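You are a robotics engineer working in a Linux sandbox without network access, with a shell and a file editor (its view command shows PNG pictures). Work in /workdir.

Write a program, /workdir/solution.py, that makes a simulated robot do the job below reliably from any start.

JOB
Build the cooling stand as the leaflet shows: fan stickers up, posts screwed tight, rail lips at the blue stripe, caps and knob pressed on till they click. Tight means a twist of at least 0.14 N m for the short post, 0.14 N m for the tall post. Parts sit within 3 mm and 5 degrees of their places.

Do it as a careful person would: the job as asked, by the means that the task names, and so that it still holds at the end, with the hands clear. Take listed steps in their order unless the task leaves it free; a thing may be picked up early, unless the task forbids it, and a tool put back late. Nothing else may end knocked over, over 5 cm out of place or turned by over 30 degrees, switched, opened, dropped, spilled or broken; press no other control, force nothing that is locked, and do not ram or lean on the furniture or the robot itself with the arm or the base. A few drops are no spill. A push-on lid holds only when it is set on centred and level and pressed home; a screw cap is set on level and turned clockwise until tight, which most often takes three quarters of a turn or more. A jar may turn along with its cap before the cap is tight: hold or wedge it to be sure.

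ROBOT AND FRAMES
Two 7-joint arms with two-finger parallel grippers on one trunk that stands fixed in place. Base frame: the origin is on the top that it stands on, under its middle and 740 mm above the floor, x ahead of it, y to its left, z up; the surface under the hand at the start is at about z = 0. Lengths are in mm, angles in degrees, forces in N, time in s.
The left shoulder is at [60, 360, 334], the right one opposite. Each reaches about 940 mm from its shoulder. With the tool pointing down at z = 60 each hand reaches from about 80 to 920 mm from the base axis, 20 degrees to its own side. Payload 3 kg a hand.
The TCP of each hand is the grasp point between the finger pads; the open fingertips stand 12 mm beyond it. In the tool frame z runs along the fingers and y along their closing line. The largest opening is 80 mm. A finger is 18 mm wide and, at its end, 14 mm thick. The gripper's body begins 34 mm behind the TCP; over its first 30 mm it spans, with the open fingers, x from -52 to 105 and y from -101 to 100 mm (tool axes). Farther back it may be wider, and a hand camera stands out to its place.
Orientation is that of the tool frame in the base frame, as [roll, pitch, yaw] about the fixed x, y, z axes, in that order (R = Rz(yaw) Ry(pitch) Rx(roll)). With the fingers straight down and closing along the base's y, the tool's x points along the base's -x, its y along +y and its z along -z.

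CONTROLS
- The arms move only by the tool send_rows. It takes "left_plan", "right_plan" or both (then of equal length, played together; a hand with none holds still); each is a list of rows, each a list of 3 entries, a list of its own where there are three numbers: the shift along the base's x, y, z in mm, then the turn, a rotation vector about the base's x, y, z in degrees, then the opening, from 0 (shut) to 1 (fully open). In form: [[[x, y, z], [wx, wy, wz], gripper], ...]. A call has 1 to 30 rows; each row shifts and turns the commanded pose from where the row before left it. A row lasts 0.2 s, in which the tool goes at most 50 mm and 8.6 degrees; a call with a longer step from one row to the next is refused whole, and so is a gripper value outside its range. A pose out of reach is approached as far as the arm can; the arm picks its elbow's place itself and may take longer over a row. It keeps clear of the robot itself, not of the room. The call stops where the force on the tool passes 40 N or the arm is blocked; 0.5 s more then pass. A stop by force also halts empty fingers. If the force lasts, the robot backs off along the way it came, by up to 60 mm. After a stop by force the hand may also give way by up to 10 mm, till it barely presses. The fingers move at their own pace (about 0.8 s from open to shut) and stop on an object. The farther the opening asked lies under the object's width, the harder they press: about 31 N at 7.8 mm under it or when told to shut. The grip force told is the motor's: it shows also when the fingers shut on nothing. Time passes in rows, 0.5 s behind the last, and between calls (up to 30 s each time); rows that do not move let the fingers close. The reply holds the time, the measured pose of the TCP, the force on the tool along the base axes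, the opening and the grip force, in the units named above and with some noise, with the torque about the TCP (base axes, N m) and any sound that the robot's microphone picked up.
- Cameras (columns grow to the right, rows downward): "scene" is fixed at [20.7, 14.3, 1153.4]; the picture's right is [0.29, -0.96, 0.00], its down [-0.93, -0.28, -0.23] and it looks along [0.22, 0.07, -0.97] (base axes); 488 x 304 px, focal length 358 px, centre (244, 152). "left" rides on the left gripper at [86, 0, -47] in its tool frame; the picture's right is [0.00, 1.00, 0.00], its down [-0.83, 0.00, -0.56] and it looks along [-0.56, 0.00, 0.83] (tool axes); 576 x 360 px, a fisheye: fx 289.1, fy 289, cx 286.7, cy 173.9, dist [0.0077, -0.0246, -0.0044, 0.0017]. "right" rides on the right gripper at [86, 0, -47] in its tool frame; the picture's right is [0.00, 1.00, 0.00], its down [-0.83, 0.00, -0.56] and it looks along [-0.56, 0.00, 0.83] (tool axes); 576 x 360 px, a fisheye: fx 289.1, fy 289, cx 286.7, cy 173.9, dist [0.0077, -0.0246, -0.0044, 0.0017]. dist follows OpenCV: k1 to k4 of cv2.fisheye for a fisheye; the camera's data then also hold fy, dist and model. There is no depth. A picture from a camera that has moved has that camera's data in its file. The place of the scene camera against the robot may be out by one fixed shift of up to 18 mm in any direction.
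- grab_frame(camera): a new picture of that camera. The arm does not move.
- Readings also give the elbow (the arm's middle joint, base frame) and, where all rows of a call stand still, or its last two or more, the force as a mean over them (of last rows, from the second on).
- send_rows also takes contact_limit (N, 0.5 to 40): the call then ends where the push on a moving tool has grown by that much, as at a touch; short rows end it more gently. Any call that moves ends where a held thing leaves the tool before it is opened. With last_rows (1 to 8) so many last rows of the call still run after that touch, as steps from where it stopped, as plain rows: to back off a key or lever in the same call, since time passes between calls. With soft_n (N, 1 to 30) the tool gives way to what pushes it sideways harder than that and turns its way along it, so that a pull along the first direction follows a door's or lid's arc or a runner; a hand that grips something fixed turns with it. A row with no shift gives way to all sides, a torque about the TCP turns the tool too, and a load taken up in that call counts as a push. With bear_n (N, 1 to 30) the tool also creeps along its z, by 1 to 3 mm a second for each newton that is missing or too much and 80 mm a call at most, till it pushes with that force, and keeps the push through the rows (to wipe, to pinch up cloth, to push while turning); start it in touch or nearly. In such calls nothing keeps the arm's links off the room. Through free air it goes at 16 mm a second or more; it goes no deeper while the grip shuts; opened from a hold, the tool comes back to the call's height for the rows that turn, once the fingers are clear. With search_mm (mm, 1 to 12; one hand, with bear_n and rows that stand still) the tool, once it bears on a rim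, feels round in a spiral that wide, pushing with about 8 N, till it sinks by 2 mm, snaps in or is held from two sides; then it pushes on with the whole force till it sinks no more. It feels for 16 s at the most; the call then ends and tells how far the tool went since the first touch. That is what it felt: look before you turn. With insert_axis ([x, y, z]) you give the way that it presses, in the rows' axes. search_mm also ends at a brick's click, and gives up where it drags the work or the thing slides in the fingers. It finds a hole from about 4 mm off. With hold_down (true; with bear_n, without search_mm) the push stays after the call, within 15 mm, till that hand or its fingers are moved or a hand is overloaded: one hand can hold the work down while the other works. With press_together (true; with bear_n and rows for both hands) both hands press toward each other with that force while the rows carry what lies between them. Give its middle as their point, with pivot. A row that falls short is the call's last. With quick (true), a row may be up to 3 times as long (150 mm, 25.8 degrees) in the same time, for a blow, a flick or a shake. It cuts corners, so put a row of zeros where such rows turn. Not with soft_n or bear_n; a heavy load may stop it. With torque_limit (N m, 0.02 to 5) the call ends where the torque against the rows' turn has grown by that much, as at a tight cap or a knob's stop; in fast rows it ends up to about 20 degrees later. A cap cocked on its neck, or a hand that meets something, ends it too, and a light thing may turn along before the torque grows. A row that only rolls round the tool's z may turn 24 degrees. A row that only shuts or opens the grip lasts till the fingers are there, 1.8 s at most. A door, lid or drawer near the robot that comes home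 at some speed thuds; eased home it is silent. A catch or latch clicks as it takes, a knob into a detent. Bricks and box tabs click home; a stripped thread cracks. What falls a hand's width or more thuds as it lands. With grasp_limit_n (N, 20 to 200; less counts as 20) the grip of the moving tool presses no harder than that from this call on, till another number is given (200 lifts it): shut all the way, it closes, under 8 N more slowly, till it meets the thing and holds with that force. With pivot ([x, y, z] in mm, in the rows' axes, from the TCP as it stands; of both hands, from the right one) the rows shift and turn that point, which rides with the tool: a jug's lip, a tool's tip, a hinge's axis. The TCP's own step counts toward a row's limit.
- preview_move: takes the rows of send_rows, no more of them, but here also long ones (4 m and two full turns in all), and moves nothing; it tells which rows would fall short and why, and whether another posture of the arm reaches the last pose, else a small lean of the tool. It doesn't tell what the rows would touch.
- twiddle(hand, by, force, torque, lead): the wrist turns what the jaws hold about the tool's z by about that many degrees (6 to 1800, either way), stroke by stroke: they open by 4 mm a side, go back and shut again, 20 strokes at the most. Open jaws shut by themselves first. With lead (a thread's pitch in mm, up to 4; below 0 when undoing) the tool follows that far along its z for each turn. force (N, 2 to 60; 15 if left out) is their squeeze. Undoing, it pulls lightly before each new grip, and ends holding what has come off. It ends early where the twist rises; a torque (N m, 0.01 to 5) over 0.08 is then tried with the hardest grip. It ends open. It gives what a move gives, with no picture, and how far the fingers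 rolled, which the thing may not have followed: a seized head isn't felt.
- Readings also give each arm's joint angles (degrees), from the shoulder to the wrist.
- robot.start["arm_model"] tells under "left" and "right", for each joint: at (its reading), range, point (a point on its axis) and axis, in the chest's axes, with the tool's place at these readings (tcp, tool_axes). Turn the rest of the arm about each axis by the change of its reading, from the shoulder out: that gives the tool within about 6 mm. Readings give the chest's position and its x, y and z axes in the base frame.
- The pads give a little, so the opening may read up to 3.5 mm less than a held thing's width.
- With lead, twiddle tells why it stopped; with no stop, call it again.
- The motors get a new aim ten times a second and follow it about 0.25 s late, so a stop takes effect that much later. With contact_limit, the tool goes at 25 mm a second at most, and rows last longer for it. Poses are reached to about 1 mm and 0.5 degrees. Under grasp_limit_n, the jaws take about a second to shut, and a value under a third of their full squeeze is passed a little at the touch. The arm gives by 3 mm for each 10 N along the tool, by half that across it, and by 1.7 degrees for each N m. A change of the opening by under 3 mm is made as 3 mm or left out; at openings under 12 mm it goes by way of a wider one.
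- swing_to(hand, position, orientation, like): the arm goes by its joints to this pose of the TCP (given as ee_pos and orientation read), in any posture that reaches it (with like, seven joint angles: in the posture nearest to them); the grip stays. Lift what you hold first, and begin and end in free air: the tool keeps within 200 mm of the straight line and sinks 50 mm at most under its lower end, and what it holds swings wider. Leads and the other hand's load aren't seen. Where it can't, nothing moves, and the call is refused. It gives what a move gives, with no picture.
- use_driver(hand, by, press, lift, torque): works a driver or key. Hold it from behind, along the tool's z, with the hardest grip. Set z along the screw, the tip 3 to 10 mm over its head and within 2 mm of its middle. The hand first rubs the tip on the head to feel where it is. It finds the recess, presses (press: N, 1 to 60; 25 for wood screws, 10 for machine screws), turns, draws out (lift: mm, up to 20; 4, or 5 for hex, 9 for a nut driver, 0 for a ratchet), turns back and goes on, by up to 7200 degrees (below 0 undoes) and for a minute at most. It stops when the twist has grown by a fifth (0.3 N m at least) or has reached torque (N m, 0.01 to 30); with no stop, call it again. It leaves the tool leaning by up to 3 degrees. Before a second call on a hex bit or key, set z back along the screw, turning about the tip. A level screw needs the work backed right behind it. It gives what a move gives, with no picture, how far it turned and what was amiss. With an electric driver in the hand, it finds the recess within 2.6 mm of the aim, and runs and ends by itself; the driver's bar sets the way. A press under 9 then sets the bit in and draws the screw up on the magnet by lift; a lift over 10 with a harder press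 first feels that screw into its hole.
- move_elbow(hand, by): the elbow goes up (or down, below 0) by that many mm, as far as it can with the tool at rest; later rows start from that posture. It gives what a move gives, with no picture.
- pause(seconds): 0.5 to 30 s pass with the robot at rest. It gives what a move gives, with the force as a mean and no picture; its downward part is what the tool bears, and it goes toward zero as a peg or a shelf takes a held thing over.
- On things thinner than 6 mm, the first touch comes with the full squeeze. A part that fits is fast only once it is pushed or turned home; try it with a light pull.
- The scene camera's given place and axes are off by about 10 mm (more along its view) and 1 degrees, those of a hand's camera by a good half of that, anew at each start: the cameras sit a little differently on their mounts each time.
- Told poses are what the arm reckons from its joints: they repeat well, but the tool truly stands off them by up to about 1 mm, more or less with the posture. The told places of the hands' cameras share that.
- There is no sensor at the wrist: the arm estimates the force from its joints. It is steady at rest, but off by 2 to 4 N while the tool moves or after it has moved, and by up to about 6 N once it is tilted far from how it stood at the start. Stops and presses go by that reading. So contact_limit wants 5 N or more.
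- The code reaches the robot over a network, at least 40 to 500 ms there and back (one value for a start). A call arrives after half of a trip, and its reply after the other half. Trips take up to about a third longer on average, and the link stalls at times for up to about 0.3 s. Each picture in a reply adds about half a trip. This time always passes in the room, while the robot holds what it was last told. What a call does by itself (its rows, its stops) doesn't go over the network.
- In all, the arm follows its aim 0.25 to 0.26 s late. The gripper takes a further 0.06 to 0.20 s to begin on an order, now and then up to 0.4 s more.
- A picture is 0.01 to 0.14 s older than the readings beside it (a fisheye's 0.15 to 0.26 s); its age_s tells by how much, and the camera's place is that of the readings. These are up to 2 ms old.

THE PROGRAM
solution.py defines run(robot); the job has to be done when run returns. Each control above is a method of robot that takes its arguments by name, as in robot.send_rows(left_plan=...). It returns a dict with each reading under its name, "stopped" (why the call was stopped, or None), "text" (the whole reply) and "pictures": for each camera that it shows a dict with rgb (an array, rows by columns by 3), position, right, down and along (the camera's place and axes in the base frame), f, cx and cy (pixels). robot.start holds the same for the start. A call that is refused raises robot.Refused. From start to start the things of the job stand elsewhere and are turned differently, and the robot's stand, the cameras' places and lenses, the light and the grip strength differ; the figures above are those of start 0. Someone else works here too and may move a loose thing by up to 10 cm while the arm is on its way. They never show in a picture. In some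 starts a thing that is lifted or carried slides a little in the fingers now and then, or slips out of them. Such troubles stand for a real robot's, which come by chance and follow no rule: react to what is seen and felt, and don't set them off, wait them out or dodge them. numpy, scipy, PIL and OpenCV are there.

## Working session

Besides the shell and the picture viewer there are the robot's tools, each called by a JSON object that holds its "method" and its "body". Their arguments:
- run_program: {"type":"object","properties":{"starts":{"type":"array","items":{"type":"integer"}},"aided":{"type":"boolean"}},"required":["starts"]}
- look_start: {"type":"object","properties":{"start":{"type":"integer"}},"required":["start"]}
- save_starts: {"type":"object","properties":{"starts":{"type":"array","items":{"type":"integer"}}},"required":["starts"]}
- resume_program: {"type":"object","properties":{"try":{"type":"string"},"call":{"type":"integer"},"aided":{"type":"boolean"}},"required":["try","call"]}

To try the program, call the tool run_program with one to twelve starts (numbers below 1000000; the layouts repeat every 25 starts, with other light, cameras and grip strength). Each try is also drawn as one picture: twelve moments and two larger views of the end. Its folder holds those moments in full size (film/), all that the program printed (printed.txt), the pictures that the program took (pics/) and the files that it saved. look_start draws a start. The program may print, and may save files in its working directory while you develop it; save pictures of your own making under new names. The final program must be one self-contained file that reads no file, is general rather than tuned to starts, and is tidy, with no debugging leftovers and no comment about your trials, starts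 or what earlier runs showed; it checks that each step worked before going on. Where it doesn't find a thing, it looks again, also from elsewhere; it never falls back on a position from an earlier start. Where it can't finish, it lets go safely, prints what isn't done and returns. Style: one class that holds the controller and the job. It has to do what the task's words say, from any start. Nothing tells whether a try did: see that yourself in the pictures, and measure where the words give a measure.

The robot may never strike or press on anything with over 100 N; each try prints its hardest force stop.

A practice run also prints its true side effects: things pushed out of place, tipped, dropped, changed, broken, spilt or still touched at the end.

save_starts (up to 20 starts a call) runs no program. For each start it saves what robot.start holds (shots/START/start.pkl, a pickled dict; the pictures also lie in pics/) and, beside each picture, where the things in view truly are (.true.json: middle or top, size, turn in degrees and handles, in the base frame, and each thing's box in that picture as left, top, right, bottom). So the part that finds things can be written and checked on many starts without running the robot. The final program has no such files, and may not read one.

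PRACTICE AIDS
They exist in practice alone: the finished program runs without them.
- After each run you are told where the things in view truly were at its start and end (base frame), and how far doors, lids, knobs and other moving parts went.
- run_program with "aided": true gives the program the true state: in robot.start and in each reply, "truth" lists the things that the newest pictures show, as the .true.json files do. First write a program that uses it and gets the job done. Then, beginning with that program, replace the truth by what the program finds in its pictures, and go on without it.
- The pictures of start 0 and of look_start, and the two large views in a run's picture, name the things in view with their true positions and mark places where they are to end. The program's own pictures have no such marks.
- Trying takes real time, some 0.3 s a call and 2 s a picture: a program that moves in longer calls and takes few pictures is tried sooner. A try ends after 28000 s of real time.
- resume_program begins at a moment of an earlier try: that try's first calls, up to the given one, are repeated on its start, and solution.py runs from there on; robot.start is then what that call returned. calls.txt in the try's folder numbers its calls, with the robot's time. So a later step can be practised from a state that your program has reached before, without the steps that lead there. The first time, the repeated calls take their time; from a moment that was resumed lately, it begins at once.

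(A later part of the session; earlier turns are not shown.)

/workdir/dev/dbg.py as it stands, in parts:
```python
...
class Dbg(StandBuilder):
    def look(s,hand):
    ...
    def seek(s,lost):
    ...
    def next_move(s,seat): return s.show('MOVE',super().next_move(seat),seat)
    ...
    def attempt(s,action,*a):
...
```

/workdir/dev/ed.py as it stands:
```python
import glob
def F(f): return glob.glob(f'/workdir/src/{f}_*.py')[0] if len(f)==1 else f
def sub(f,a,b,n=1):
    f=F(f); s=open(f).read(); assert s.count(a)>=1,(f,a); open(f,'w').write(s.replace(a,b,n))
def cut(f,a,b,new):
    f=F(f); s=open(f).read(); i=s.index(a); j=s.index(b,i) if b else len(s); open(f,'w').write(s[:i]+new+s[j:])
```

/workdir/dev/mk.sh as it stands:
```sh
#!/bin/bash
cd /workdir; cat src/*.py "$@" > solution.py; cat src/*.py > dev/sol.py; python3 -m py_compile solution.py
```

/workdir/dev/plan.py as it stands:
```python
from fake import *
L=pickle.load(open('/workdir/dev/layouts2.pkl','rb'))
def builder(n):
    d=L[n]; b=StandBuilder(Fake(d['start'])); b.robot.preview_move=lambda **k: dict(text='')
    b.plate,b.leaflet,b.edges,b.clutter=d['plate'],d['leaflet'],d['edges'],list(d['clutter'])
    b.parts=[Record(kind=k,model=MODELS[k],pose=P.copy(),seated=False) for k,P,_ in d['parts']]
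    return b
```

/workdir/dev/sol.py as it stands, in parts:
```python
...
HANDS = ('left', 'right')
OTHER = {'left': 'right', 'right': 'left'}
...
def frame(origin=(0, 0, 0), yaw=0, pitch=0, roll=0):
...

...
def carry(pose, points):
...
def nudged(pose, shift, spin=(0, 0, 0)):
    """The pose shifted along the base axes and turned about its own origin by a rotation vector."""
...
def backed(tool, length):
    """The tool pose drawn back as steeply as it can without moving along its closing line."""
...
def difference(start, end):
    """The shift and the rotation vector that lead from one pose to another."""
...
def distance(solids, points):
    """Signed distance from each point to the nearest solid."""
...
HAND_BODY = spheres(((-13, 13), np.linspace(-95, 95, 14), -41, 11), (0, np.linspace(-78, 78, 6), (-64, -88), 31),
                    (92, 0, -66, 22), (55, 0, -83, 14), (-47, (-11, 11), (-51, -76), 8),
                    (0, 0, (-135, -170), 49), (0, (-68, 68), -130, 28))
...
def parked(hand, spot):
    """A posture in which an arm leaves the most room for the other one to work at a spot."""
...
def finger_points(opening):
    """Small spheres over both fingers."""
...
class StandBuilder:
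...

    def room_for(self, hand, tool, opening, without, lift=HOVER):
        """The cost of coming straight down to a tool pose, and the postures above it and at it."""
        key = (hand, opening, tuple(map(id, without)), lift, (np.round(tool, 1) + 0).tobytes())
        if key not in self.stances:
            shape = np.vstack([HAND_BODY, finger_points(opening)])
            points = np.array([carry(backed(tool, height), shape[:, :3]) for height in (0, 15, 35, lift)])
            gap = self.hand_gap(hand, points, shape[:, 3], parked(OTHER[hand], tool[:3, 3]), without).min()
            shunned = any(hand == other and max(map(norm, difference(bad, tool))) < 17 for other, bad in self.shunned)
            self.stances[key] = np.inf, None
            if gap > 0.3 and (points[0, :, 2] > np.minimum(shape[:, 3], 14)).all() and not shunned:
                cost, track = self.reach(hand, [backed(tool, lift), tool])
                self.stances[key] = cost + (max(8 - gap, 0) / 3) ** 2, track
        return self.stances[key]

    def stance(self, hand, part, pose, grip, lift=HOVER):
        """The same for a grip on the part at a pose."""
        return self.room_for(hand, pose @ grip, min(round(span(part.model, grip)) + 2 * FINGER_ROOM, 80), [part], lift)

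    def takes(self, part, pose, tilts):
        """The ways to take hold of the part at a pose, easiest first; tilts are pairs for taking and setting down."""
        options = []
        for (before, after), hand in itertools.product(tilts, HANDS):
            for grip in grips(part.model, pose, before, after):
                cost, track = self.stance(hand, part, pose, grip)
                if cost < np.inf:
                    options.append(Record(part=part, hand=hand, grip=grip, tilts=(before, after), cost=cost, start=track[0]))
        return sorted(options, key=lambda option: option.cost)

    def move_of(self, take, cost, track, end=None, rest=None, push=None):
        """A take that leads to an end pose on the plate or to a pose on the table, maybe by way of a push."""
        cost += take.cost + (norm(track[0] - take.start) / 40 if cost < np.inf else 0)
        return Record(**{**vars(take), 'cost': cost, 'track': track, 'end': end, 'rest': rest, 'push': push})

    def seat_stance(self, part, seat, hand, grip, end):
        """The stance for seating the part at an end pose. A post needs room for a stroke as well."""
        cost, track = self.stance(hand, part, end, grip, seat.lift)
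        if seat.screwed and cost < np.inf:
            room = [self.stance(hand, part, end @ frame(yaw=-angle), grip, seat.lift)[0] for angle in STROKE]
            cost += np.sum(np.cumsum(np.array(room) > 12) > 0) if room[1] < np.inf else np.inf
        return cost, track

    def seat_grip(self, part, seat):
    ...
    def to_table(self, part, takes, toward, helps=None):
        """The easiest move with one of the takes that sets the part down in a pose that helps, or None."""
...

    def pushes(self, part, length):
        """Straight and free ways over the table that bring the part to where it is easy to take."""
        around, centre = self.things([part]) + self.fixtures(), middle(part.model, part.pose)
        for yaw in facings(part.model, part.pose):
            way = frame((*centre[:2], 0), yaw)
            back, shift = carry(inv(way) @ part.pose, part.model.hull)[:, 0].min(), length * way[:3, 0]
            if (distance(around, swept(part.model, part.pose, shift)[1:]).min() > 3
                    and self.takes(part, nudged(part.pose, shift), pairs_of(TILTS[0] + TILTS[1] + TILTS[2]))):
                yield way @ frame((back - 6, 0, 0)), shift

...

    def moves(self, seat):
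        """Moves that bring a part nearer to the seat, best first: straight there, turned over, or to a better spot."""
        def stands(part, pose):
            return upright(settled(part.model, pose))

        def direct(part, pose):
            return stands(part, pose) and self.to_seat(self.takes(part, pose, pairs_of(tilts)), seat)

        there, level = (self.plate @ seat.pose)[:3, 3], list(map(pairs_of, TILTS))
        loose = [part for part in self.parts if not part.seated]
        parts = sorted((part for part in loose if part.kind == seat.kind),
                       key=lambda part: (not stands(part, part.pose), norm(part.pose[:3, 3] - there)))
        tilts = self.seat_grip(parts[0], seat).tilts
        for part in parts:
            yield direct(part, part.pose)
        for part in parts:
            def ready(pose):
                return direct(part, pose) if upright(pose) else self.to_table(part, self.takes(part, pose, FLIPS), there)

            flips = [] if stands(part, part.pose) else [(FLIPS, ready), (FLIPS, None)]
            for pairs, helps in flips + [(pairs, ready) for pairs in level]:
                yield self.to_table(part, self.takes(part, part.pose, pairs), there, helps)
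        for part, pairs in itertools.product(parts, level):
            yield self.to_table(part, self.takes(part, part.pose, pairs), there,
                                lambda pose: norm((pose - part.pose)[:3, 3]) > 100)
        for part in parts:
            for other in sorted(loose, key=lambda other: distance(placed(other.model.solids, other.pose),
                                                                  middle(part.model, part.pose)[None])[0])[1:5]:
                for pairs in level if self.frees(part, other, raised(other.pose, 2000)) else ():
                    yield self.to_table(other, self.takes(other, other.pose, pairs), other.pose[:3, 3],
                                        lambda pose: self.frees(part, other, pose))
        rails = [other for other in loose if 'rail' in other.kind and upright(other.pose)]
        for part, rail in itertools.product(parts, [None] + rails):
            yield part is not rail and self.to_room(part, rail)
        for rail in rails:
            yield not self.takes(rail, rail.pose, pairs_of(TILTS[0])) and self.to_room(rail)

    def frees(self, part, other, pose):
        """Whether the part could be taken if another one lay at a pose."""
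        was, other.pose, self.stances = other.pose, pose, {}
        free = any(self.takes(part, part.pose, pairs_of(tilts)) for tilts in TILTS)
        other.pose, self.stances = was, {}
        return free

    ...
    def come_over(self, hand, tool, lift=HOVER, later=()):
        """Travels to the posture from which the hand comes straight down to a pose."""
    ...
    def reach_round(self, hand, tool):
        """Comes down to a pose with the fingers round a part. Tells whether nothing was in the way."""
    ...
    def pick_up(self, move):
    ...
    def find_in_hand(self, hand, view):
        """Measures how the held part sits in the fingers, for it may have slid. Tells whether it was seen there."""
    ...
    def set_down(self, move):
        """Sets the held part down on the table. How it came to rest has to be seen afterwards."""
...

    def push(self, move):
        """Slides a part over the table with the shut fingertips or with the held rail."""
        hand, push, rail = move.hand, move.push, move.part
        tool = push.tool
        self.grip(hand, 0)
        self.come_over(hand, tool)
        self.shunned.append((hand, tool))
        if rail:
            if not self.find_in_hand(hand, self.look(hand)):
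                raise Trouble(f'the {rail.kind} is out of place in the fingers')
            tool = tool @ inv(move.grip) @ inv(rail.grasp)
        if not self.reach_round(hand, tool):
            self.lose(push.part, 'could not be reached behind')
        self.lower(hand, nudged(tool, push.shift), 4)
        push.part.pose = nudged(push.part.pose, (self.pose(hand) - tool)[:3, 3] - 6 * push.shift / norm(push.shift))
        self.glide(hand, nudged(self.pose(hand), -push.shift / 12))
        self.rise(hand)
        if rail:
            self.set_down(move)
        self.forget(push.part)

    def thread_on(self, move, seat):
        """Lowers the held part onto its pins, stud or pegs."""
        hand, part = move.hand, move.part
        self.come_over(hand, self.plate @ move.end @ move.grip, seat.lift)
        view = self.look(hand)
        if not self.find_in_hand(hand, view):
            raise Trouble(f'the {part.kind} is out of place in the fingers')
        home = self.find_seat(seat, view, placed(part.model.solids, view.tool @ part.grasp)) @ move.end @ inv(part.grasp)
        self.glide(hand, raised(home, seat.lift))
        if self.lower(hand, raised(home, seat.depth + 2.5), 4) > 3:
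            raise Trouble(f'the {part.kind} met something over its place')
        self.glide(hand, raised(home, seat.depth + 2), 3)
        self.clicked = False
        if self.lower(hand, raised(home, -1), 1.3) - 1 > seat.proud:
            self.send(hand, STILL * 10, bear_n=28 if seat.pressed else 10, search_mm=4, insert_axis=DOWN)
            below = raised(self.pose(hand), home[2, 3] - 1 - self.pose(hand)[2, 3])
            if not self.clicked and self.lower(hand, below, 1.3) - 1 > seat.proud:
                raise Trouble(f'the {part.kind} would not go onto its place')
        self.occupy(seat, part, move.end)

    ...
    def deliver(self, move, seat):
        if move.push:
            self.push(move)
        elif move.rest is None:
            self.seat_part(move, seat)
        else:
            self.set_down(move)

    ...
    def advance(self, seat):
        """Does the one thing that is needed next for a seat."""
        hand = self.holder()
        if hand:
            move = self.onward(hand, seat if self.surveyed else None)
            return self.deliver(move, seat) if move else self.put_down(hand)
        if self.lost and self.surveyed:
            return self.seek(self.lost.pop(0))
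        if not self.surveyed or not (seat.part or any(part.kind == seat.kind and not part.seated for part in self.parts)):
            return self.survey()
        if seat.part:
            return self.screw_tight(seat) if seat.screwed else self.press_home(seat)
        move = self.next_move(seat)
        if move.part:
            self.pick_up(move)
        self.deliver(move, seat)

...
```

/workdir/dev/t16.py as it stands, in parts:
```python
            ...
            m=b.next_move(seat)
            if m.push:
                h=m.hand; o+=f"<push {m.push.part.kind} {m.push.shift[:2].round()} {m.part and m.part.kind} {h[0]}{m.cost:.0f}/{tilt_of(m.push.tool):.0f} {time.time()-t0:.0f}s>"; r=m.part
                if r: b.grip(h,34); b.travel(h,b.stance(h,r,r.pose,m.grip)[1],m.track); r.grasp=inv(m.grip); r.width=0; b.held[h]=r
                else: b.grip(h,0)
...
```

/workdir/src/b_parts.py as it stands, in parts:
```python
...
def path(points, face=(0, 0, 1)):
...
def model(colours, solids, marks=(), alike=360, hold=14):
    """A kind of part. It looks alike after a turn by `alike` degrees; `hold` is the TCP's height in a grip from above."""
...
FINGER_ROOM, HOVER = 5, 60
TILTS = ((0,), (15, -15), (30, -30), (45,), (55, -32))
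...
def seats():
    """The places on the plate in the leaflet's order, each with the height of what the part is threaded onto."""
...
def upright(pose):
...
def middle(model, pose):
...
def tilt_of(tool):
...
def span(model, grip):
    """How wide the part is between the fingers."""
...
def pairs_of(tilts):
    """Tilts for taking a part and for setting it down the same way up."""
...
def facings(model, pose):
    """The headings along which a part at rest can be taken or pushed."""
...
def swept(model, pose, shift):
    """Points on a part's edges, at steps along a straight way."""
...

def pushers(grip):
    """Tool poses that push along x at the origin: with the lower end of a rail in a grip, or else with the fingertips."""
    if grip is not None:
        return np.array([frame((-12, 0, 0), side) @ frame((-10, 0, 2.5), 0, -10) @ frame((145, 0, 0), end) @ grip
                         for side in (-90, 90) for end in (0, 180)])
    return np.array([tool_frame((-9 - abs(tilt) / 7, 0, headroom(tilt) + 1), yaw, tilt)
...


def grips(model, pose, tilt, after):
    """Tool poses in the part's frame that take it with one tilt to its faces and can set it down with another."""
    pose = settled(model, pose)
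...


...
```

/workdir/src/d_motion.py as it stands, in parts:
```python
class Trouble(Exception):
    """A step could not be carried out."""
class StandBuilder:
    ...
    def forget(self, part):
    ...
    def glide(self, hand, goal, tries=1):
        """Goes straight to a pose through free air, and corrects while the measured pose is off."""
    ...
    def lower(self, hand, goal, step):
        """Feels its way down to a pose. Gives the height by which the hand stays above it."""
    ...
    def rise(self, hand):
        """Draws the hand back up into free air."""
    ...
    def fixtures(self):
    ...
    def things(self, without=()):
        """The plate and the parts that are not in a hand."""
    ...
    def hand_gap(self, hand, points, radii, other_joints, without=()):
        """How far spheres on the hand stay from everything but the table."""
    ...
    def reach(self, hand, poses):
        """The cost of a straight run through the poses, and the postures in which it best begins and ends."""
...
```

```bash
cd /workdir && cat > /tmp/e.py <<'E'
import sys; sys.path.insert(0,'/workdir/dev')
from ed import *
cut('f','    def room_for(self','    def move_of(self','''    def stance(self, hand, part, pose, grip, lift=HOVER):
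        """The cost of coming straight down to a grip on the part at a pose, and the postures above it and at it."""
        tool, width = pose @ grip, round(span(part.model, grip))
        key = (hand, id(part), width, lift, (np.round(tool, 1) + 0).tobytes())
        if key not in self.stances:
            shape = np.vstack([HAND_BODY, finger_points(min(width + 2 * FINGER_ROOM, 80))])
            points = np.array([carry(backed(tool, height), shape[:, :3]) for height in (0, 15, 35, lift)])
            gap = self.hand_gap(hand, points, shape[:, 3], parked(OTHER[hand], tool[:3, 3]), [part]).min()
            shunned = any(hand == other and max(map(norm, difference(bad, tool))) < 17 for other, bad in self.shunned)
            self.stances[key] = np.inf, None
            if gap > 0.3 and (points[0, :, 2] > np.minimum(shape[:, 3], 14)).all() and not shunned:
                cost, track = self.reach(hand, [backed(tool, lift), tool])
                self.stances[key] = cost + (max(8 - gap, 0) / 3) ** 2, track
        return self.stances[key]

    def takes(self, part, pose, tilts, offsets=(0,)):
        """The ways to take hold of the part at a pose, easiest first; tilts are pairs for taking and setting down."""
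        options = []
        for (before, after), hand, offset in itertools.product(tilts, HANDS, offsets):
            for grip in grips(part.model, pose, before, after):
                grip = nudged(grip, (offset, 0, 0))
                cost, track = self.stance(hand, part, pose, grip)
                if cost < np.inf:
                    options.append(Record(part=part, hand=hand, grip=grip, tilts=(before, after), cost=cost, start=track[0]))
        return sorted(options, key=lambda option: option.cost)

''')
cut('f','    def pushes(self','    def moves(self','''    def pushes(self, part):
        """Straight and free ways over the table that bring the part to where it is easy to take, easiest first."""
        around, centre, pushes = self.things([part]) + self.fixtures(), middle(part.model, part.pose), []
        for yaw, length in itertools.product(facings(part.model, part.pose), (60, 100, 140)):
            way = frame((*centre[:2], 0), yaw)
            back, shift = carry(inv(way) @ part.pose, part.model.hull)[:, 0].min(), length * way[:3, 0]
            free = distance(around, swept(part.model, part.pose, shift)[1:]).min() > 5
            takes = self.takes(part, nudged(part.pose, shift), pairs_of(EASY_TILTS)) if free else []
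            if takes:
                cost = min(take.cost + abs(take.tilts[0]) / 10 for take in takes) + length / 50
                pushes.append(Record(part=part, behind=way @ frame((back - 6, 0, 0)), shift=shift, cost=cost))
        return sorted(pushes, key=lambda push: push.cost)

    def to_push(self, pushes, rail):
        """The easiest move that makes one of the pushes with the lower end of a rail and puts the rail back, or None."""
        best, takes = Record(cost=30), self.takes(rail, rail.pose, pairs_of(EASY_TILTS))
        for push, rake in itertools.product(pushes, RAKES):
            pose = push.behind @ rake
            gap = distance(self.things([push.part, rail]) + self.fixtures(), swept(rail.model, pose, push.shift)).min()
            extra = push.cost + (max(12 - gap, 0) / 3) ** 2
            for take in takes if gap > 2.5 and extra + 5 < best.cost else ():
                stances = [self.stance(take.hand, rail, nudged(pose, share * push.shift), take.grip) for share in (0, 0.5, 1)]
                move = self.move_of(take, extra + max(cost for cost, _ in stances), stances[0][1], rest=rail.pose,
                                    push=Record(**vars(push), pose=pose))
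                best = min(best, move, key=lambda option: option.cost)
        return best if best.cost < 30 else None

''')
cut('f','''        rails = [other for other in loose''','''    def frees''','''        for part in parts:
            pushes = self.pushes(part)
            for rail in loose:
                yield 'rail' in rail.kind and upright(rail.pose) and rail is not part and self.to_push(pushes, rail)

''')
sub('f','''        for part, pairs in itertools.product(parts, level):
''','''        for part, offset in itertools.product(parts, (30, 60, 100) if 'rail' in seat.kind else ()):
            yield self.to_table(part, self.takes(part, part.pose, level[0], (-offset, offset)), there,
                                lambda pose: self.takes(part, pose, level[0]))
        for part, pairs in itertools.product(parts, level):
''')
cut('b','def pushers(grip)','def grips(','')
sub('b','''FLIPS =''','''EASY_TILTS = sum(TILTS[:3], ())
RAKES = [frame((-12, 0, 0), side) @ frame((-4, 0, 1.8), 0, -slope) @ frame((145, 0, 0), end)      # a rail, ready to push along x
         for side in (-90, 90) for slope in (18, 30) for end in (0, 180)]
FLIPS =''')
cut('g','    def push(self, move)','    def thread_on','''    def rake(self, move):
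        """Slides a part over the table with the held rail, and puts the rail back."""
        hand, rail, push = move.hand, move.part, move.push
        self.come_over(hand, push.pose @ move.grip)
        self.shunned.append((hand, push.pose @ move.grip))
        if not self.find_in_hand(hand, self.look(hand)):
            raise Trouble(f'the {rail.kind} is out of place in the fingers')
        tool = push.pose @ inv(rail.grasp)
        if not self.reach_round(hand, tool):
            raise Trouble(f'the {rail.kind} does not get behind the {push.part.kind}')
        self.lower(hand, nudged(tool, push.shift), 4)
        push.part.pose = nudged(push.part.pose, (self.pose(hand) - tool)[:3, 3] - 6 * push.shift / norm(push.shift))
        self.glide(hand, nudged(self.pose(hand), -push.shift / 12))
        self.rise(hand)
        self.set_down(move)
        self.forget(push.part)

''')
sub('h','self.push(move)','self.rake(move)')
sub('h','''        if move.part:
            self.pick_up(move)
''','''        self.pick_up(move)
''')
sub('dev/dbg.py','tilt_of(m.push.tool)','tilt_of(m.push.pose@m.grip)')
sub('dev/t16.py','''            if m.push:
''','''            if m.push:
                m.push.tool=m.push.pose@m.grip
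''')
E
python3 /tmp/e.py && bash dev/mk.sh dev/dbg.py && cd dev && export OMP_NUM_THREADS=1 OPENBLAS_NUM_THREADS=1 && (timeout 560 python3 t16.py 2 8 10 15 24 3 > /tmp/a.txt 2>&1 & timeout 560 python3 t16.py 7 11 19 20 23 > /tmp/b.txt 2>&1; wait); sort -n /tmp/a.txt /tmp/b.txt | sed -E 's/ f:.* (c:[^ ]*<| c:!!)/ ...\1/; s/ k:.* l:/ l:/; s/ f:.* c:[^ ]* l:/ l:/'
```

```text
2 29s l:l17^323 p:l1>r2^185
3 72s ...c:<push cap [52. 30.] lipped rail r21/12 52s>l7/-30>l7 l:l4^158 p:r2
7 78s ...c:<push cap [  0. 140.] lipped rail l8/12 59s>l8 l:l12^252 p:r2
8 31s l:l7>r5 p:r7
10 24s l:l5 p:l3^254>l8^150
11 56s ...c:<push cap [-50.  87.] lipped rail l10/15 43s>l3/-15>l8 l:l2 p:r4
15 27s l:l4 p:r5>l3^150
19 64s ...c:<push cap [-30.  52.] lipped rail l9/12 51s>l3/-15>l7 l:l4^158 p:r3
20 55s ...c:<push cap [  0. 140.] lipped rail l10/0 40s>l7 l:l5 p:r6^176
23 89s ...c:<push cap [ 16. -58.] lipped rail l7/12 72s>r15^184 l:l7/-15>l13 p:r2^184
24 57s ...c:<push cap [ 52. -30.] lipped rail l20/15 40s>l5/-15>l7 l:l12^255 p:l2>r2
```

```bash
cd /workdir && cat > dev/exp_rake.py <<'E'
class Exp(Dbg):
    def build(s):
        rails=[t for t in s.seats if 'rail' in t.kind]
        s.seats=[t for t in s.seats if t.kind=='cap']+rails
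        s.missing=lambda kind: sum(t.kind==kind for t in seats())-sum(p.kind==kind for p in s.parts)
        for seat in s.seats[:6]:
            s.shunned=[]
            for _ in range(9):
                if not seat.done and not s.attempt(s.advance,seat): s.attempt(s.back_off)
        for seat in rails:
            def go():
                m=s.next_move(seat)
                if m.rest is not None: s.pick_up(m); s.deliver(m,seat); s.seek(s.lost.pop(0))
            if not s.attempt(go): s.attempt(s.back_off)
BUILDER=Exp
E
bash dev/mk.sh dev/dbg.py dev/exp_rake.py
```

```text
(no output)
```

{"method": "run_program", "body": {"starts": [24,3,23,8]}}

```text
start 24: the program ran to its end; ended at 665 s after 393 calls; force stops 0; side effects: none; picture: runs/024_start24/film.png
truly, at the start (base frame, mm): cooler plate middle [275.0, 120.0, 27.0], turned -95.0 degrees; small fan middle [289.0, 355.0, 8.0], turned -87.0 degrees; fan guard middle [360.0, 320.0, 16.0], turned -90.0 degrees; small fan middle [185.0, 378.0, 8.0], turned 168.0 degrees; fan guard middle [366.0, 394.0, 16.0], turned -91.0 degrees; small fan middle [234.0, 466.0, 8.0], turned -20.0 degrees; fan guard middle [367.0, 490.0, 16.0], turned -91.0 degrees; lipped rail middle [457.0, 416.0, 14.0], turned -103.0 degrees; plain rail middle [475.0, -212.0, 7.0], turned -90.0 degrees; pin cap middle [287.0, -86.0, 7.0], turned -98.0 degrees; pin cap middle [293.0, -159.0, 7.0], turned -177.0 degrees; pin cap middle [346.0, -136.0, 7.0], turned -55.0 degrees; short post middle [393.0, -215.0, 13.0], turned -126.0 degrees; short post middle [173.0, -254.0, 13.0], turned 48.0 degrees; tall post middle [404.0, -304.0, 13.0], turned -147.0 degrees; tall post middle [310.0, -363.0, 13.0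], turned 97.0 degrees
truly, at the end (base frame, mm): cooler plate middle [274.0, 119.0, 27.0], turned -95.0 degrees; small fan middle [289.0, 355.0, 8.0], turned -87.0 degrees; fan guard middle [360.0, 320.0, 16.0], turned -90.0 degrees; fan guard middle [366.0, 394.0, 16.0], turned -91.0 degrees; small fan middle [234.0, 466.0, 8.0], turned -20.0 degrees; fan guard middle [367.0, 490.0, 16.0], turned -91.0 degrees; lipped rail middle [293.0, -150.0, 14.0], turned -180.0 degrees; plain rail middle [533.0, -315.0, 7.0], turned 30.0 degrees; pin cap middle [286.0, 23.0, 54.0], turned 141.0 degrees; short post middle [393.0, -215.0, 13.0], turned -126.0 degrees; short post middle [173.0, -254.0, 13.0], turned 48.0 degrees; tall post middle [404.0, -304.0, 13.0], turned -147.0 degrees; tall post middle [310.0, -363.0, 13.0], turned 97.0 degrees; speed knob middle [391.0, -89.0, 8.0], turned 162.0 degrees; leaflet middle [613.0, 13.0, 133.0], turned -92.0 degrees

start 3: the program ran to its end; ended at 763 s after 452 calls; force stops 0; side effects: none; picture: runs/024_start3/film.png
truly, at the start (base frame, mm): cooler plate middle [297.0, 13.0, 27.0], turned -86.0 degrees; small fan middle [111.0, 140.0, 8.0], turned -91.0 degrees; fan guard middle [360.0, 220.0, 16.0], turned -90.0 degrees; small fan middle [239.0, 269.0, 8.0], turned -4.0 degrees; fan guard middle [362.0, 316.0, 16.0], turned -91.0 degrees; small fan middle [270.0, 449.0, 8.0], turned -28.0 degrees; fan guard middle [360.0, 390.0, 16.0], turned -90.0 degrees; lipped rail middle [467.0, 330.0, 14.0], turned -93.0 degrees; plain rail middle [475.0, -251.0, 7.0], turned -88.0 degrees; pin cap middle [330.0, -252.0, 7.0], turned 115.0 degrees; pin cap middle [188.0, -384.0, 7.0],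 turned 113.0 degrees; short post middle [270.0, -201.0, 13.0], turned -36.0 degrees; short post middle [312.0, -333.0, 13.0], turned -127.0 degrees; tall post middle [249.0, -396.0, 13.0], turned 89.0 degrees; tall post middle [368.0, -450.0, 13.0], turned -95.0 degrees; speed knob middle [421.0, -174.0, 8.0], turned 28.0 degrees
truly, at the end (base frame, mm): cooler plate middle [293.0, 15.0, 27.0], turned -87.0 degrees; small fan middle [111.0, 140.0, 8.0], turned -91.0 degrees; fan guard middle [360.0, 220.0, 16.0], turned -90.0 degrees; small fan middle [239.0, 269.0, 8.0], turned -4.0 degrees; fan guard middle [362.0, 316.0, 16.0], turned -91.0 degrees; small fan middle [270.0, 449.0, 8.0], turned -28.0 degrees; fan guard middle [360.0, 390.0, 16.0], turned -90.0 degrees; lipped rail middle [467.0, 329.0, 14.0], turned -93.0 degrees; plain rail middle [475.0, -251.0, 7.0], turned -88.0 degrees; pin cap middle [272.0, 34.0, 54.0], turned -113.0 degrees; pin cap middle [267.0, 109.0, 54.0], turned -46.0 degrees; pin cap middle [314.0, -3.0, 54.0], turned -156.0 degrees; pin cap middle [310.0, 72.0, 54.0], turned 132.0 degrees; pin cap middle [277.0, -41.0, 54.0], turned 57.0 degrees; pin cap middle [319.0, -78.0, 54.0], turned 151.0 degrees; short post middle [270.0, -201.0, 13.0], turned -36.0 degrees

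start 23: the program ran to its end; ended at 668 s after 412 calls; force stops 0; side effects: none; picture: runs/024_start23/film.png
truly, at the start (base frame, mm): cooler plate middle [227.0, 131.0, 27.0], turned 176.0 degrees; small fan middle [187.0, 312.0, 8.0], turned -30.0 degrees; fan guard middle [360.0, 370.0, 16.0], turned -90.0 degrees; small fan middle [286.0, 293.0, 8.0], turned -173.0 degrees; fan guard middle [357.0, 448.0, 16.0], turned -87.0 degrees; small fan middle [129.0, 494.0, 8.0], turned 0.0 degrees; fan guard middle [360.0, 540.0, 16.0], turned -90.0 degrees; lipped rail middle [421.0, 446.0, 14.0], turned -90.0 degrees; plain rail middle [534.0, -171.0, 7.0], turned -82.0 degrees; pin cap middle [279.0, 0.0, 7.0], turned -132.0 degrees; pin cap middle [365.0, -167.0, 7.0], turned -51.0 degrees; pin cap middle [220.0, -109.0, 7.0], turned 59.0 degrees; pin cap middle [251.0, -347.0, 7.0], turned -80.0 degrees; short post middle [385.0, -44.0, 26.0], turned -108.0 degrees; short post middle [295.0, -90.0, 13.0], turned -22.0 degrees; tall post middle [290.0, -218.0, 13.0], turned -158.0 degrees
truly, at the end (base frame, mm): cooler plate middle [227.0, 130.0, 27.0], turned 176.0 degrees; small fan middle [187.0, 312.0, 8.0], turned -30.0 degrees; fan guard middle [360.0, 370.0, 16.0], turned -90.0 degrees; small fan middle [286.0, 293.0, 8.0], turned -173.0 degrees; fan guard middle [357.0, 448.0, 16.0], turned -87.0 degrees; small fan middle [129.0, 494.0, 8.0], turned 0.0 degrees; fan guard middle [360.0, 540.0, 16.0], turned -90.0 degrees; lipped rail middle [290.0, 511.0, 14.0], turned -90.0 degrees; plain rail middle [534.0, -171.0, 7.0], turned -82.0 degrees; pin cap middle [324.0, 143.0, 54.0], turned -122.0 degrees; pin cap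 middle [131.0, 118.0, 54.0], turned 67.0 degrees; pin cap middle [249.0, 149.0, 54.0], turned -11.0 degrees; pin cap middle [281.0, 106.0, 54.0], turned 85.0 degrees; pin cap middle [206.0, 112.0, 54.0], turned 124.0 degrees; pin cap middle [174.0, 155.0, 54.0], turned -174.0 degrees; short post middle [385.0, -44.0, 26.0], turned -108.0 degrees

start 8: the program ran to its end; ended at 464 s after 300 calls; force stops 0; side effects: none; picture: runs/024_start8/film.png
truly, at the start (base frame, mm): cooler plate middle [249.0, -39.0, 27.0], turned -177.0 degrees; small fan middle [328.0, 117.0, 8.0], turned -85.0 degrees; fan guard middle [360.0, 220.0, 16.0], turned -90.0 degrees; small fan middle [175.0, 276.0, 8.0], turned -102.0 degrees; fan guard middle [366.0, 308.0, 16.0], turned -92.0 degrees; small fan middle [250.0, 360.0, 8.0], turned 91.0 degrees; fan guard middle [360.0, 384.0, 16.0], turned -96.0 degrees; lipped rail middle [421.0, 318.0, 14.0], turned 90.0 degrees; plain rail middle [524.0, -362.0, 7.0], turned -32.0 degrees; pin cap middle [209.0, -171.0, 7.0], turned 45.0 degrees; pin cap middle [142.0, -193.0, 7.0], turned -120.0 degrees; pin cap middle [194.0, -237.0, 7.0], turned 14.0 degrees; pin cap middle [312.0, -257.0, 7.0], turned 68.0 degrees; pin cap middle [273.0, -277.0, 7.0], turned -127.0 degrees; pin cap middle [174.0, -398.0, 7.0], turned -39.0 degrees; short post middle [203.0, -291.0, 13.0], turned 136.0 degrees
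truly, at the end (base frame, mm): cooler plate middle [248.0, -38.0, 27.0], turned -177.0 degrees; small fan middle [328.0, 117.0, 8.0], turned -85.0 degrees; fan guard middle [360.0, 220.0, 16.0], turned -90.0 degrees; small fan middle [175.0, 276.0, 8.0], turned -102.0 degrees; fan guard middle [366.0, 308.0, 16.0], turned -92.0 degrees; small fan middle [250.0, 360.0, 8.0], turned 91.0 degrees; fan guard middle [360.0, 384.0, 16.0], turned -96.0 degrees; lipped rail middle [449.0, 481.0, 14.0], turned -30.0 degrees; plain rail middle [524.0, -362.0, 7.0], turned -32.0 degrees; pin cap middle [342.0, -13.0, 54.0], turned 63.0 degrees; pin cap middle [267.0, -17.0, 54.0], turned -102.0 degrees; pin cap middle [229.0, -59.0, 54.0], turned 33.0 degrees; pin cap middle [304.0, -55.0, 54.0], turned 70.0 degrees; pin cap middle [192.0, -21.0, 54.0], turned -124.0 degrees; pin cap middle [154.0, -63.0, 54.0], turned -95.0 degrees; short post middle [203.0, -291.0, 13.0], turned 136.0 degrees
```

```bash
cd /workdir && for s in 24 3 23 8; do echo == $s; grep -E "^(MOVE|ONWARD|TROUBLE|SEEK|SURVEY|END)" runs/024_start$s/debug.log | cut -c1-200; grep -c "leant" runs/024_start$s/debug.log; done
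```

```text
== 24
SURVEY #62 plate [275.3 119.6] -95.1 19 parts, leaflet True
MOVE #62 cap at [287. -86.   7.] r cost 4 tilts (0, 0) seat [-95. -20.  47.]
MOVE #91 cap at [ 346. -136.    7.] r cost 4 tilts (0, 0) seat [-55.  20.  47.]
MOVE #115 cap at [ 293. -159.    7.] r cost 8 tilts (0, 0) seat [-20. -20.  47.]
TROUBLE #126 v24 the cap is not between the fingers
SEEK 1 #145 v25-29 1s cap [ 293. -159.    7.] [('cap', [320, -111, 7], 'up')]
MOVE #145 cap at [ 320. -111.    7.] r cost 3 tilts (0, 0) seat [-20. -20.  47.]
MOVE #169 cap at [ 105. -137.    7.] l cost 5 tilts (0, 0) seat [20. 20. 47.]
MOVE #199 cap at [ 229. -266.    7.] l cost 5 tilts (0, 0) seat [ 55. -20.  47.]
MOVE #224 PUSH cap at [ 161. -323.    7.] by [ 52. -30.   0.] l cost 20 tilt 15 with lipped rail
TROUBLE #240 v40 the lipped rail is out of place in the fingers
ONWARD #240 lipped rail at [457. 416.   7.] l cost 3 tilts (-15, -15) table [ 290. -150.    0.]
SEEK 2 #265 v42-46 6s lipped rail [ 290. -150.    7.] [('lipped rail', [291, -151, 7], 'up')]
MOVE #265 PUSH cap at [ 161. -323.    7.] by [  36. -135.    0.] l cost 25 tilt 0 with lipped rail
SEEK 3 #311 v50-54 6s lipped rail [ 291. -151.    7.] [('lipped rail', [292, -151, 7], 'up'), ('cap', [195, -452, 7], 'up')]
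SEEK 4 #327 v55-57 1s cap [ 194. -453.    7.] []
MOVE #327 cap at [ 195. -452.    7.] r cost 28 tilts (0, 0) seat [95. 20. 47.]
MOVE #352 lipped rail at [ 292. -151.    7.] r cost 9 tilts (0, 0) seat [  0. -72.  66.]
MOVE #352 plain rail at [ 475. -213.    7.] r cost 9 tilts (0, 0) table [ 534. -315.    0.]
SEEK 5 #393 v63-67 6s plain rail [ 534. -315.    7.] [('plain rail', [533, -316, 7], 'up')]
END 664.5 630s real 162s cpu 393 calls left: ['lipped rail', 'plain rail']
0
== 3
SURVEY #63 plate [297.2  12.9] -86.1 19 parts, leaflet True
MOVE #63 cap at [ 136. -196.    7.] l cost 7 tilts (0, 0) seat [-95. -20.  47.]
MOVE #95 cap at [ 331. -251.    7.] l cost 3 tilts (0, 0) seat [-55.  20.  47.]
MOVE #121 cap at [ 56. -60.   7.] l cost 11 tilts (-30, -30) table [ 170. -120.    0.]
SEEK 1 #157 v26-30 1s cap [ 170. -120.    7.] [('cap', [170, -121, 7], 'up')]
MOVE #157 cap at [ 170. -121.    7.] l cost 2 tilts (0, 0) seat [-20. -20.  47.]
MOVE #180 cap at [ 152. -261.    7.] l cost 6 tilts (-30, -30) table [ 350. -210.    0.]
SEEK 2 #217 v36-40 1s cap [ 350. -210.    7.] [('cap', [351, -212, 7], 'up')]
MOVE #217 cap at [ 351. -212.    7.] l cost 2 tilts (0, 0) seat [20. 20. 47.]
MOVE #242 cap at [ 188. -385.    7.] l cost 8 tilts (-30, -30) table [ 350. -240.    0.]
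SEEK 3 #278 v46-50 1s cap [ 350. -240.    7.] [('cap', [350, -240, 7], 'up')]
MOVE #278 cap at [ 350. -240.    7.] l cost 2 tilts (0, 0) seat [ 55. -20.  47.]
MOVE #303 PUSH cap at [ 142. -440.    7.] by [52. 30.  0.] r cost 21 tilt 12 with lipped rail
SEEK 4 #370 v57-61 5s lipped rail [467. 330.   7.] [('lipped rail', [467, 329, 7], 'up')]
SEEK 5 #387 v62-64 1s cap [ 188. -413.    7.] [('cap', [189, -413, 7], 'up')]
MOVE #387 cap at [ 189. -413.    7.] l cost 7 tilts (-30, -30) table [ 350. -240.    0.]
SEEK 6 #428 v67-71 1s cap [ 350. -240.    7.] [('cap', [350, -240, 7], 'up')]
MOVE #428 cap at [ 350. -240.    7.] l cost 1 tilts (0, 0) seat [95. 20. 47.]
MOVE #452 lipped rail at [467. 329.   7.] l cost 4 tilts (0, 0) seat [  0. -72.  66.]
MOVE #452 plain rail at [ 475. -251.    7.] r cost 2 tilts (0, 0) seat [ 0. 72. 90.]
END 763.0 661s real 129s cpu 452 calls left: ['lipped rail', 'plain rail']
0
== 23
SURVEY #61 plate [227.3 131. ] 175.6 19 parts, leaflet True
MOVE #61 cap at [279.   0.   7.] r cost 1 tilts (0, 0) seat [-95. -20.  47.]
MOVE #84 cap at [ 220. -109.    7.] l cost 5 tilts (0, 0) seat [-55.  20.  47.]
MOVE #116 cap at [ 365. -167.    7.] r cost 4 tilts (0, 0) seat [-20. -20.  47.]
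MOVE #145 cap at [ 153. -232.    7.] l cost 18 tilts (0, 0) seat [20. 20. 47.]
MOVE #179 cap at [ 251. -347.    7.] l cost 13 tilts (0, 0) seat [ 55. -20.  47.]
MOVE #214 PUSH cap at [ 81. -26.   7.] by [-30. -52.   0.] l cost 10 tilt -3 with lipped rail
SEEK 1 #266 v35-39 5s lipped rail [421. 446.   7.] [('lipped rail', [420, 446, 7], 'up')]
SEEK 2 #280 v40-42 1s cap [ 53. -74.   7.] [('cap', [53, -74, 7], 'up')]
MOVE #280 cap at [ 53. -74.   7.] l cost 9 tilts (-15, -15) table [170. -60.   0.]
SEEK 3 #316 v45-49 1s cap [170. -60.   7.] []
SURVEY #345 plate [227.1 130.3] 175.5 [('cap', [170, -60, 7], 'up')]
MOVE #345 cap at [170. -60.   7.] r cost 7 tilts (0, 0) seat [95. 20. 47.]
MOVE #370 lipped rail at [420. 446.   7.] l cost 9 tilts (-15, -15) table [290. 510.   0.]
SEEK 5 #412 v63-67 7s lipped rail [290. 510.   7.] [('lipped rail', [290, 510, 7], 'up')]
MOVE #412 plain rail at [ 534. -172.    7.] r cost 2 tilts (0, 0) seat [ 0. 72. 90.]
END 667.7 634s real 155s cpu 412 calls left: ['lipped rail', 'plain rail']
0
== 8
SURVEY #64 plate [248.6 -39.4] -176.9 19 parts, leaflet True
MOVE #64 cap at [ 209. -171.    7.] l cost 1 tilts (0, 0) seat [-95. -20.  47.]
MOVE #94 cap at [ 312. -257.    7.] l cost 2 tilts (0, 0) seat [-55.  20.  47.]
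MOVE #119 cap at [ 142. -193.    7.] l cost 2 tilts (0, 0) seat [-20. -20.  47.]
MOVE #143 cap at [ 194. -237.    7.] l cost 2 tilts (0, 0) seat [20. 20. 47.]
MOVE #168 cap at [ 274. -277.    7.] l cost 3 tilts (0, 0) seat [ 55. -20.  47.]
MOVE #193 cap at [ 174. -398.    7.] r cost 9 tilts (55, 55) table [ 317. -205.    0.]
SEEK 1 #235 v35-39 1s cap [ 317. -205.    7.] [('cap', [318, -205, 7], 'up')]
MOVE #235 cap at [ 318. -205.    7.] l cost 2 tilts (0, 0) seat [95. 20. 47.]
MOVE #263 lipped rail at [421. 318.   7.] l cost 9 tilts (0, 0) table [448. 480.   0.]
SEEK 2 #300 v45-49 7s lipped rail [448. 480.   7.] [('lipped rail', [449, 481, 7], 'up')]
MOVE #300 plain rail at [ 524. -362.    7.] r cost 7 tilts (0, 0) seat [ 0. 72. 90.]
END 463.4 409s real 73s cpu 300 calls left: ['lipped rail', 'plain rail']
0
```

```bash
cd /workdir && cat dev/dump.py dev/sk.py dev/lg.py; python3 dev/lg.py 024_start24 225 245 | cut -c1-230; grep -h "fit find_in_hand .*rail" runs/024_*/debug.log
```

```text
import sys,time; sys.path.insert(0,'/workdir/dev')
import numpy as np, pickle, cv2
from sol import *
from viz import grid
np.set_printoptions(suppress=True,precision=1,linewidth=190)
def load(run): return pickle.load(open(f'/workdir/runs/{run}/dump.pkl','rb'))
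def view(D,i,full=True):
    v=Record(**D['views'][i]); v.rgb=cv2.imdecode(v.rgb,1).astype(np.float32)
    if full: v.colours,v.gradients=colour_maps(v.rgb,D['tint'][v.hand]),gradients(v.rgb)
    return v
def overlay(v,items=(),scale=1,crop=None,gamma=.7,text=None):
    im=(255*(np.clip(v.rgb[:,:,::-1],0,255)/255)**gamma).astype(np.uint8)
    im=cv2.resize(im,None,fx=scale,fy=scale,interpolation=cv2.INTER_CUBIC)
    for m,P,bl in items:
        e=seen_edges(v,v.camera,m,P,bl)
        for p in project(v,carry(inv(v.camera)@P,e[:,0])): cv2.circle(im,tuple(np.round(((p+.5)*scale-.5)*4).astype(int)),2,(0,255,255),-1,shift=2)
    if crop: im=im[int(crop[1]*scale):int(crop[3]*scale),int(crop[0]*scale):int(crop[2]*scale)]
    im=im[::-1,::-1].copy(); cv2.putText(im,text or f'v{v.n}',(4,im.shape[0]-6),0,.5,(0,255,255),1); return im
def around(v,point,size,scale,items=(),text=None):
    c=project(v,carry(inv(v.camera),np.array(point,float))); x=int(np.clip(c[0]-size/2,0,576-size)); y=int(np.clip(c[1]-size/2,0,360-size))
    return overlay(v,items,scale,(x,y,x+size,y+size),text=text)
if __name__=='__main__':
    # dump.py cols mode run:i,j run:k   mode: full | hand, + for overlays
    ims=[]; mode=sys.argv[2]
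    for a in sys.argv[3:]:
        run,ids=a.split(':'); D=load(run)
        for i in map(int,ids.split(',')):
            v=view(D,i,False); it=[(MODELS[f[2]],f[7],f[6]) for f in D['fits'] if f[1]==[i]] if '+' in mode else []
            ims.append(overlay(v,it,1.5,(150,130,430,360)) if 'hand' in mode else overlay(v,it,.75 if 'small' in mode else 1))
    cv2.imwrite('/workdir/m.png',grid(ims,int(sys.argv[1])))
from dump import *
# sk.py cols views-per-seek run:i,j ...
ims=[]; cols,per=int(sys.argv[1]),[int(x) for x in sys.argv[2].split(',')]
for a in sys.argv[3:]:
    run,ids=a.split(':'); D=load(run)
    for i in map(int,ids.split(',')):
        S=D['seeks'][i]
        for k in per:
            v=view(D,min(S['first']+k,S['last']-1),False); ims.append(overlay(v,(),.72,(40,0,536,330),text=f'{run[4:]}:{i} {S["kind"]}'))
cv2.imwrite('/workdir/m.png',grid(ims,cols))
import sys,re
run,a,b=sys.argv[1],int(sys.argv[2]),int(sys.argv[3]); n=0
for l in open(f'/workdir/runs/{run}/debug.log'):
    m=re.match(r'  #(\d+) ',l)
    if m: n=int(m[1])
    if a<=n<=b:
        if 'grab_frame' in l or l.startswith(' view') or ('preview' in l and 'fall short' not in l): continue
        l=l.rstrip().replace('send_rows ','').replace(', ',',').replace('left_p=','L').replace('right_=','R').replace('[0.0,0.0,0.0]','0').replace('the force on the tool changed by as much as was asked; the commanded pose now lies on the row\'s line,as far along as the tool got','CONTACT').replace('; the commanded pose is now the measured one','').replace('-0.0','0').replace('.0,',',').replace('.0]',']')
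        if len(sys.argv)<5: l=re.sub(r' q\[[^\]]*\]','',l); l=re.sub(r'(-> t\S+ \[[^\]]*\]) \[[^\]]*\]',r'\1',l); l=re.sub(r'positi=.*like=','',l)
        print(l.strip()[:330])
#225 L(1,0,0,0.43) -> t379.8 [249.5,66,90.4] F[1,-0.5,0.4] T06 w33.7 g0.1
#226 swing_to hand=left [-12,-9,18,165,36,26,-98] -> t384.9 [406,327.6,130] F[-0.4,-0.2,-0.8] T-0.1 w33.7 g0.0
#227 swing_to hand=left [-29,11,19,151,23,27,-135] -> t386.6 [457.5,416.1,76] F[-0.3,1.1,-0.7] T03 w33.7 g0.1
#229 L(1,0,0,0.43) -> t387.4 [457.1,415.9,76.2] F[0.3,0.8,-0.7] T09 w33.7 g0.1
fit pick_up lipped rail v39 x[-0.4 -0.   0.   0.   0.  -0. ] d[0.2 0.7 0. ] share 0.98 n177 fill 0.99
#231 L(2,[-0.1,-0.1,0],[0,-0.1,-0.2],0.43) -> t388.6 [457.1,415.9,76.2] F[0.8,0.6,-0.4] T-0.12 w33.7 g0.0
#232 L(16,[-0.1,-0.1,-56.9],[0,-0.1,0.3],0.43) contac=10 -> t392.4 [457.2,415.7,19.6] F[0,-0.6,2.4] T-0.12 w33.7 g0.0
#233 L(4,[-0.2,0.1,-3.3],[0,0.2,0],0.43) contac=10 -> t393.8 [457.3,415.7,16.3] F[1,-1.3,2] T-0.18 w33.7 g0.0
#234 L(1,0,0,0.0) -> t394.8 [457.3,415.7,16.3] F[1.1,-1.3,2] T-0.2 w23.3 g45.2
#235 L(5,[0,0,59.7],0,0.0) -> t396.4 [456.8,415.1,75.7] F[-0.7,-2.8,-1.1] T-0.11 w23.3 g45.2
#236 swing_to hand=left [15,-5,31,162,6,21,-72] -> t398.8 [326.6,101.3,126.8] F[0.3,-0.9,0.1] T-0.28 w23.3 g45.2
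#237 swing_to hand=left [52,30,29,108,-27,61,-23] -> t401.2 [201.9,-213.1,149.8] F[8.4,2.3,3.2] T0.8 w25.2 g45.0
#239 L(1,0,0,0.0) -> t402.1 [201.9,-213.1,149.8] F[9,2.1,4] T0.88 w25.2 g44.8
fit find_in_hand lipped rail v40 x[-0.7 -0.5  0.7 -0.1  6.6 -0.3] d[0.7 0.3 0.4] share 0.13 n179 fill 0.37
fit find_in_hand lipped rail v40 x[ 0.4 -0.   0.8 -0.   4.6 -0.1] d[2.3 0.2 0.9] share 0.11 n181 fill 0.39
fit find_in_hand lipped rail v40 x[-0.8 -0.1 -1.9 -0.1  4.4 -0.2] d[2.3 0.2 1. ] share 0.10 n181 fill 0.40
TROUBLE #240 v40 the lipped rail is out of place in the fingers
ONWARD #240 lipped rail at [457. 416.   7.] l cost 3 tilts (-15,-15) table [ 290. -150.    0.]
#241 swing_to hand=left [30,34,33,119,-8,39,-114] -> t405.4 [290.3,-149.3,76.1] F[1.1,-0.2,-0.6] T02 w23.7 g44.7
#243 L(1,0,0,0.0) -> t406.3 [290.3,-150.2,76.8] F[1.2,-0.1,-0.8] T08 w23.7 g44.8
fit find_in_hand lipped rail v41 x[-0.4  0.1  0.8  0.4  3.2  0.9] d[1.8 0.1 0.7] share 0.87 n171 fill 0.81
#245 L(2,[0.8,0.4,0],[-0.2,3.4,1],0.0) -> t407.5 [290.8,-149.6,76.3] F[-0.6,0.1,-1.8] T-0.13 w23.7 g45.2
 fit find_in_hand lipped rail v33 x[-0.7  0.1  0.4 -0.  -0.  -0.1] d[0.1 0.1 0.6] share 0.97 n66 fill 0.92
 fit find_in_hand lipped rail v34 x[-0.1  0.   0.2 -0.1  0.5  0. ] d[0.2 0.1 0.6] share 0.98 n65 fill 0.97
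 fit find_in_hand lipped rail v62 x[-0.9  0.1  0.4  0.2 -0.8  0.1] d[0.2 0.1 0.2] share 0.73 n158 fill 0.85
 fit find_in_hand lipped rail v62 x[-2.2  0.1 -4.3  0.2 -0.7  0.1] d[0.2 0.1 0.2] share 0.71 n159 fill 0.85
 fit find_in_hand lipped rail v62 x[-3.5  0.1 -9.1  0.2 -0.6  0.1] d[0.2 0.1 0.2] share 0.69 n159 fill 0.85
 fit find_in_hand lipped rail v40 x[-0.7 -0.5  0.7 -0.1  6.6 -0.3] d[0.7 0.3 0.4] share 0.13 n179 fill 0.37
 fit find_in_hand lipped rail v40 x[ 0.4 -0.   0.8 -0.   4.6 -0.1] d[2.3 0.2 0.9] share 0.11 n181 fill 0.39
 fit find_in_hand lipped rail v40 x[-0.8 -0.1 -1.9 -0.1  4.4 -0.2] d[2.3 0.2 1. ] share 0.10 n181 fill 0.40
 fit find_in_hand lipped rail v41 x[-0.4  0.1  0.8  0.4  3.2  0.9] d[1.8 0.1 0.7] share 0.87 n171 fill 0.81
 fit find_in_hand lipped rail v48 x[ 0.6 -0.   1.2  0.   0.  -0.1] d[0.4 0.1 0.8] share 1.00 n67 fill 0.98
 fit find_in_hand lipped rail v49 x[-0.2  0.1  0.2 -0.1  0.3  0. ] d[0.4 0.1 0.7] share 1.00 n67 fill 1.00
 fit find_in_hand plain rail v62 x[-0.  -0.1  0.8 -0.   0.1 -0.1] d[2.5 0.1 0.5] share 1.00 n82 fill 0.96
 fit find_in_hand lipped rail v55 x[-0.7 -0.4  0.5  0.  -0.4  0.1] d[0.4 0.1 0.9] share 1.00 n57 fill 0.97
 fit find_in_hand lipped rail v56 x[-0.1 -0.  -0.  -0.  -0.   0. ] d[0.4 0.1 0.8] share 1.00 n57 fill 0.99
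 fit find_in_hand lipped rail v44 x[-0.3 -0.2  3.8 -0.  -2.6 -0.1] d[2.5 0.1 0.2] share 0.98 n57 fill 0.97
```

```bash
cd /workdir && python3 dev/lg.py 024_start24 236 237 q | cut -c1-330; python3 dev/dump.py 2 full+ 024_start24:40,48 024_start3:55 024_start23:33; cat runs/024_start24/printed.txt | tail -5; grep -n "23[5-9]" runs/024_start24/calls.txt | head
```

```text
#236 swing_to hand=left positi=[327,102,127] orient=[179,0,68] like=[15,-5,31,162,6,21,-72] -> t398.8 [326.6,101.3,126.8] [178.6,0.3,68.3] F[0.3,-0.9,0.1] T-0.28 w23.3 g45.2 q[13,-5,33,162,7,21,-72]
#237 swing_to hand=left positi=[197,-212,148] orient=[180,-15,60] like=[52,30,29,108,-27,61,-23] -> t401.2 [201.9,-213.1,149.8] [178.4,-15.3,62.4] F[8.4,2.3,3.2] T0.8 w25.2 g45.0 q[53,29,29,108,-28,61,-21]
143:143 235.4 s swing_to
144:144 236.2 s send_rows
145:145 236.3 s grab_frame
146:146 239.3 s send_rows
235:235 396.4 s send_rows
236:236 398.8 s swing_to
237:237 401.2 s swing_to
238:238 401.3 s preview_move
239:239 402.1 s send_rows
```

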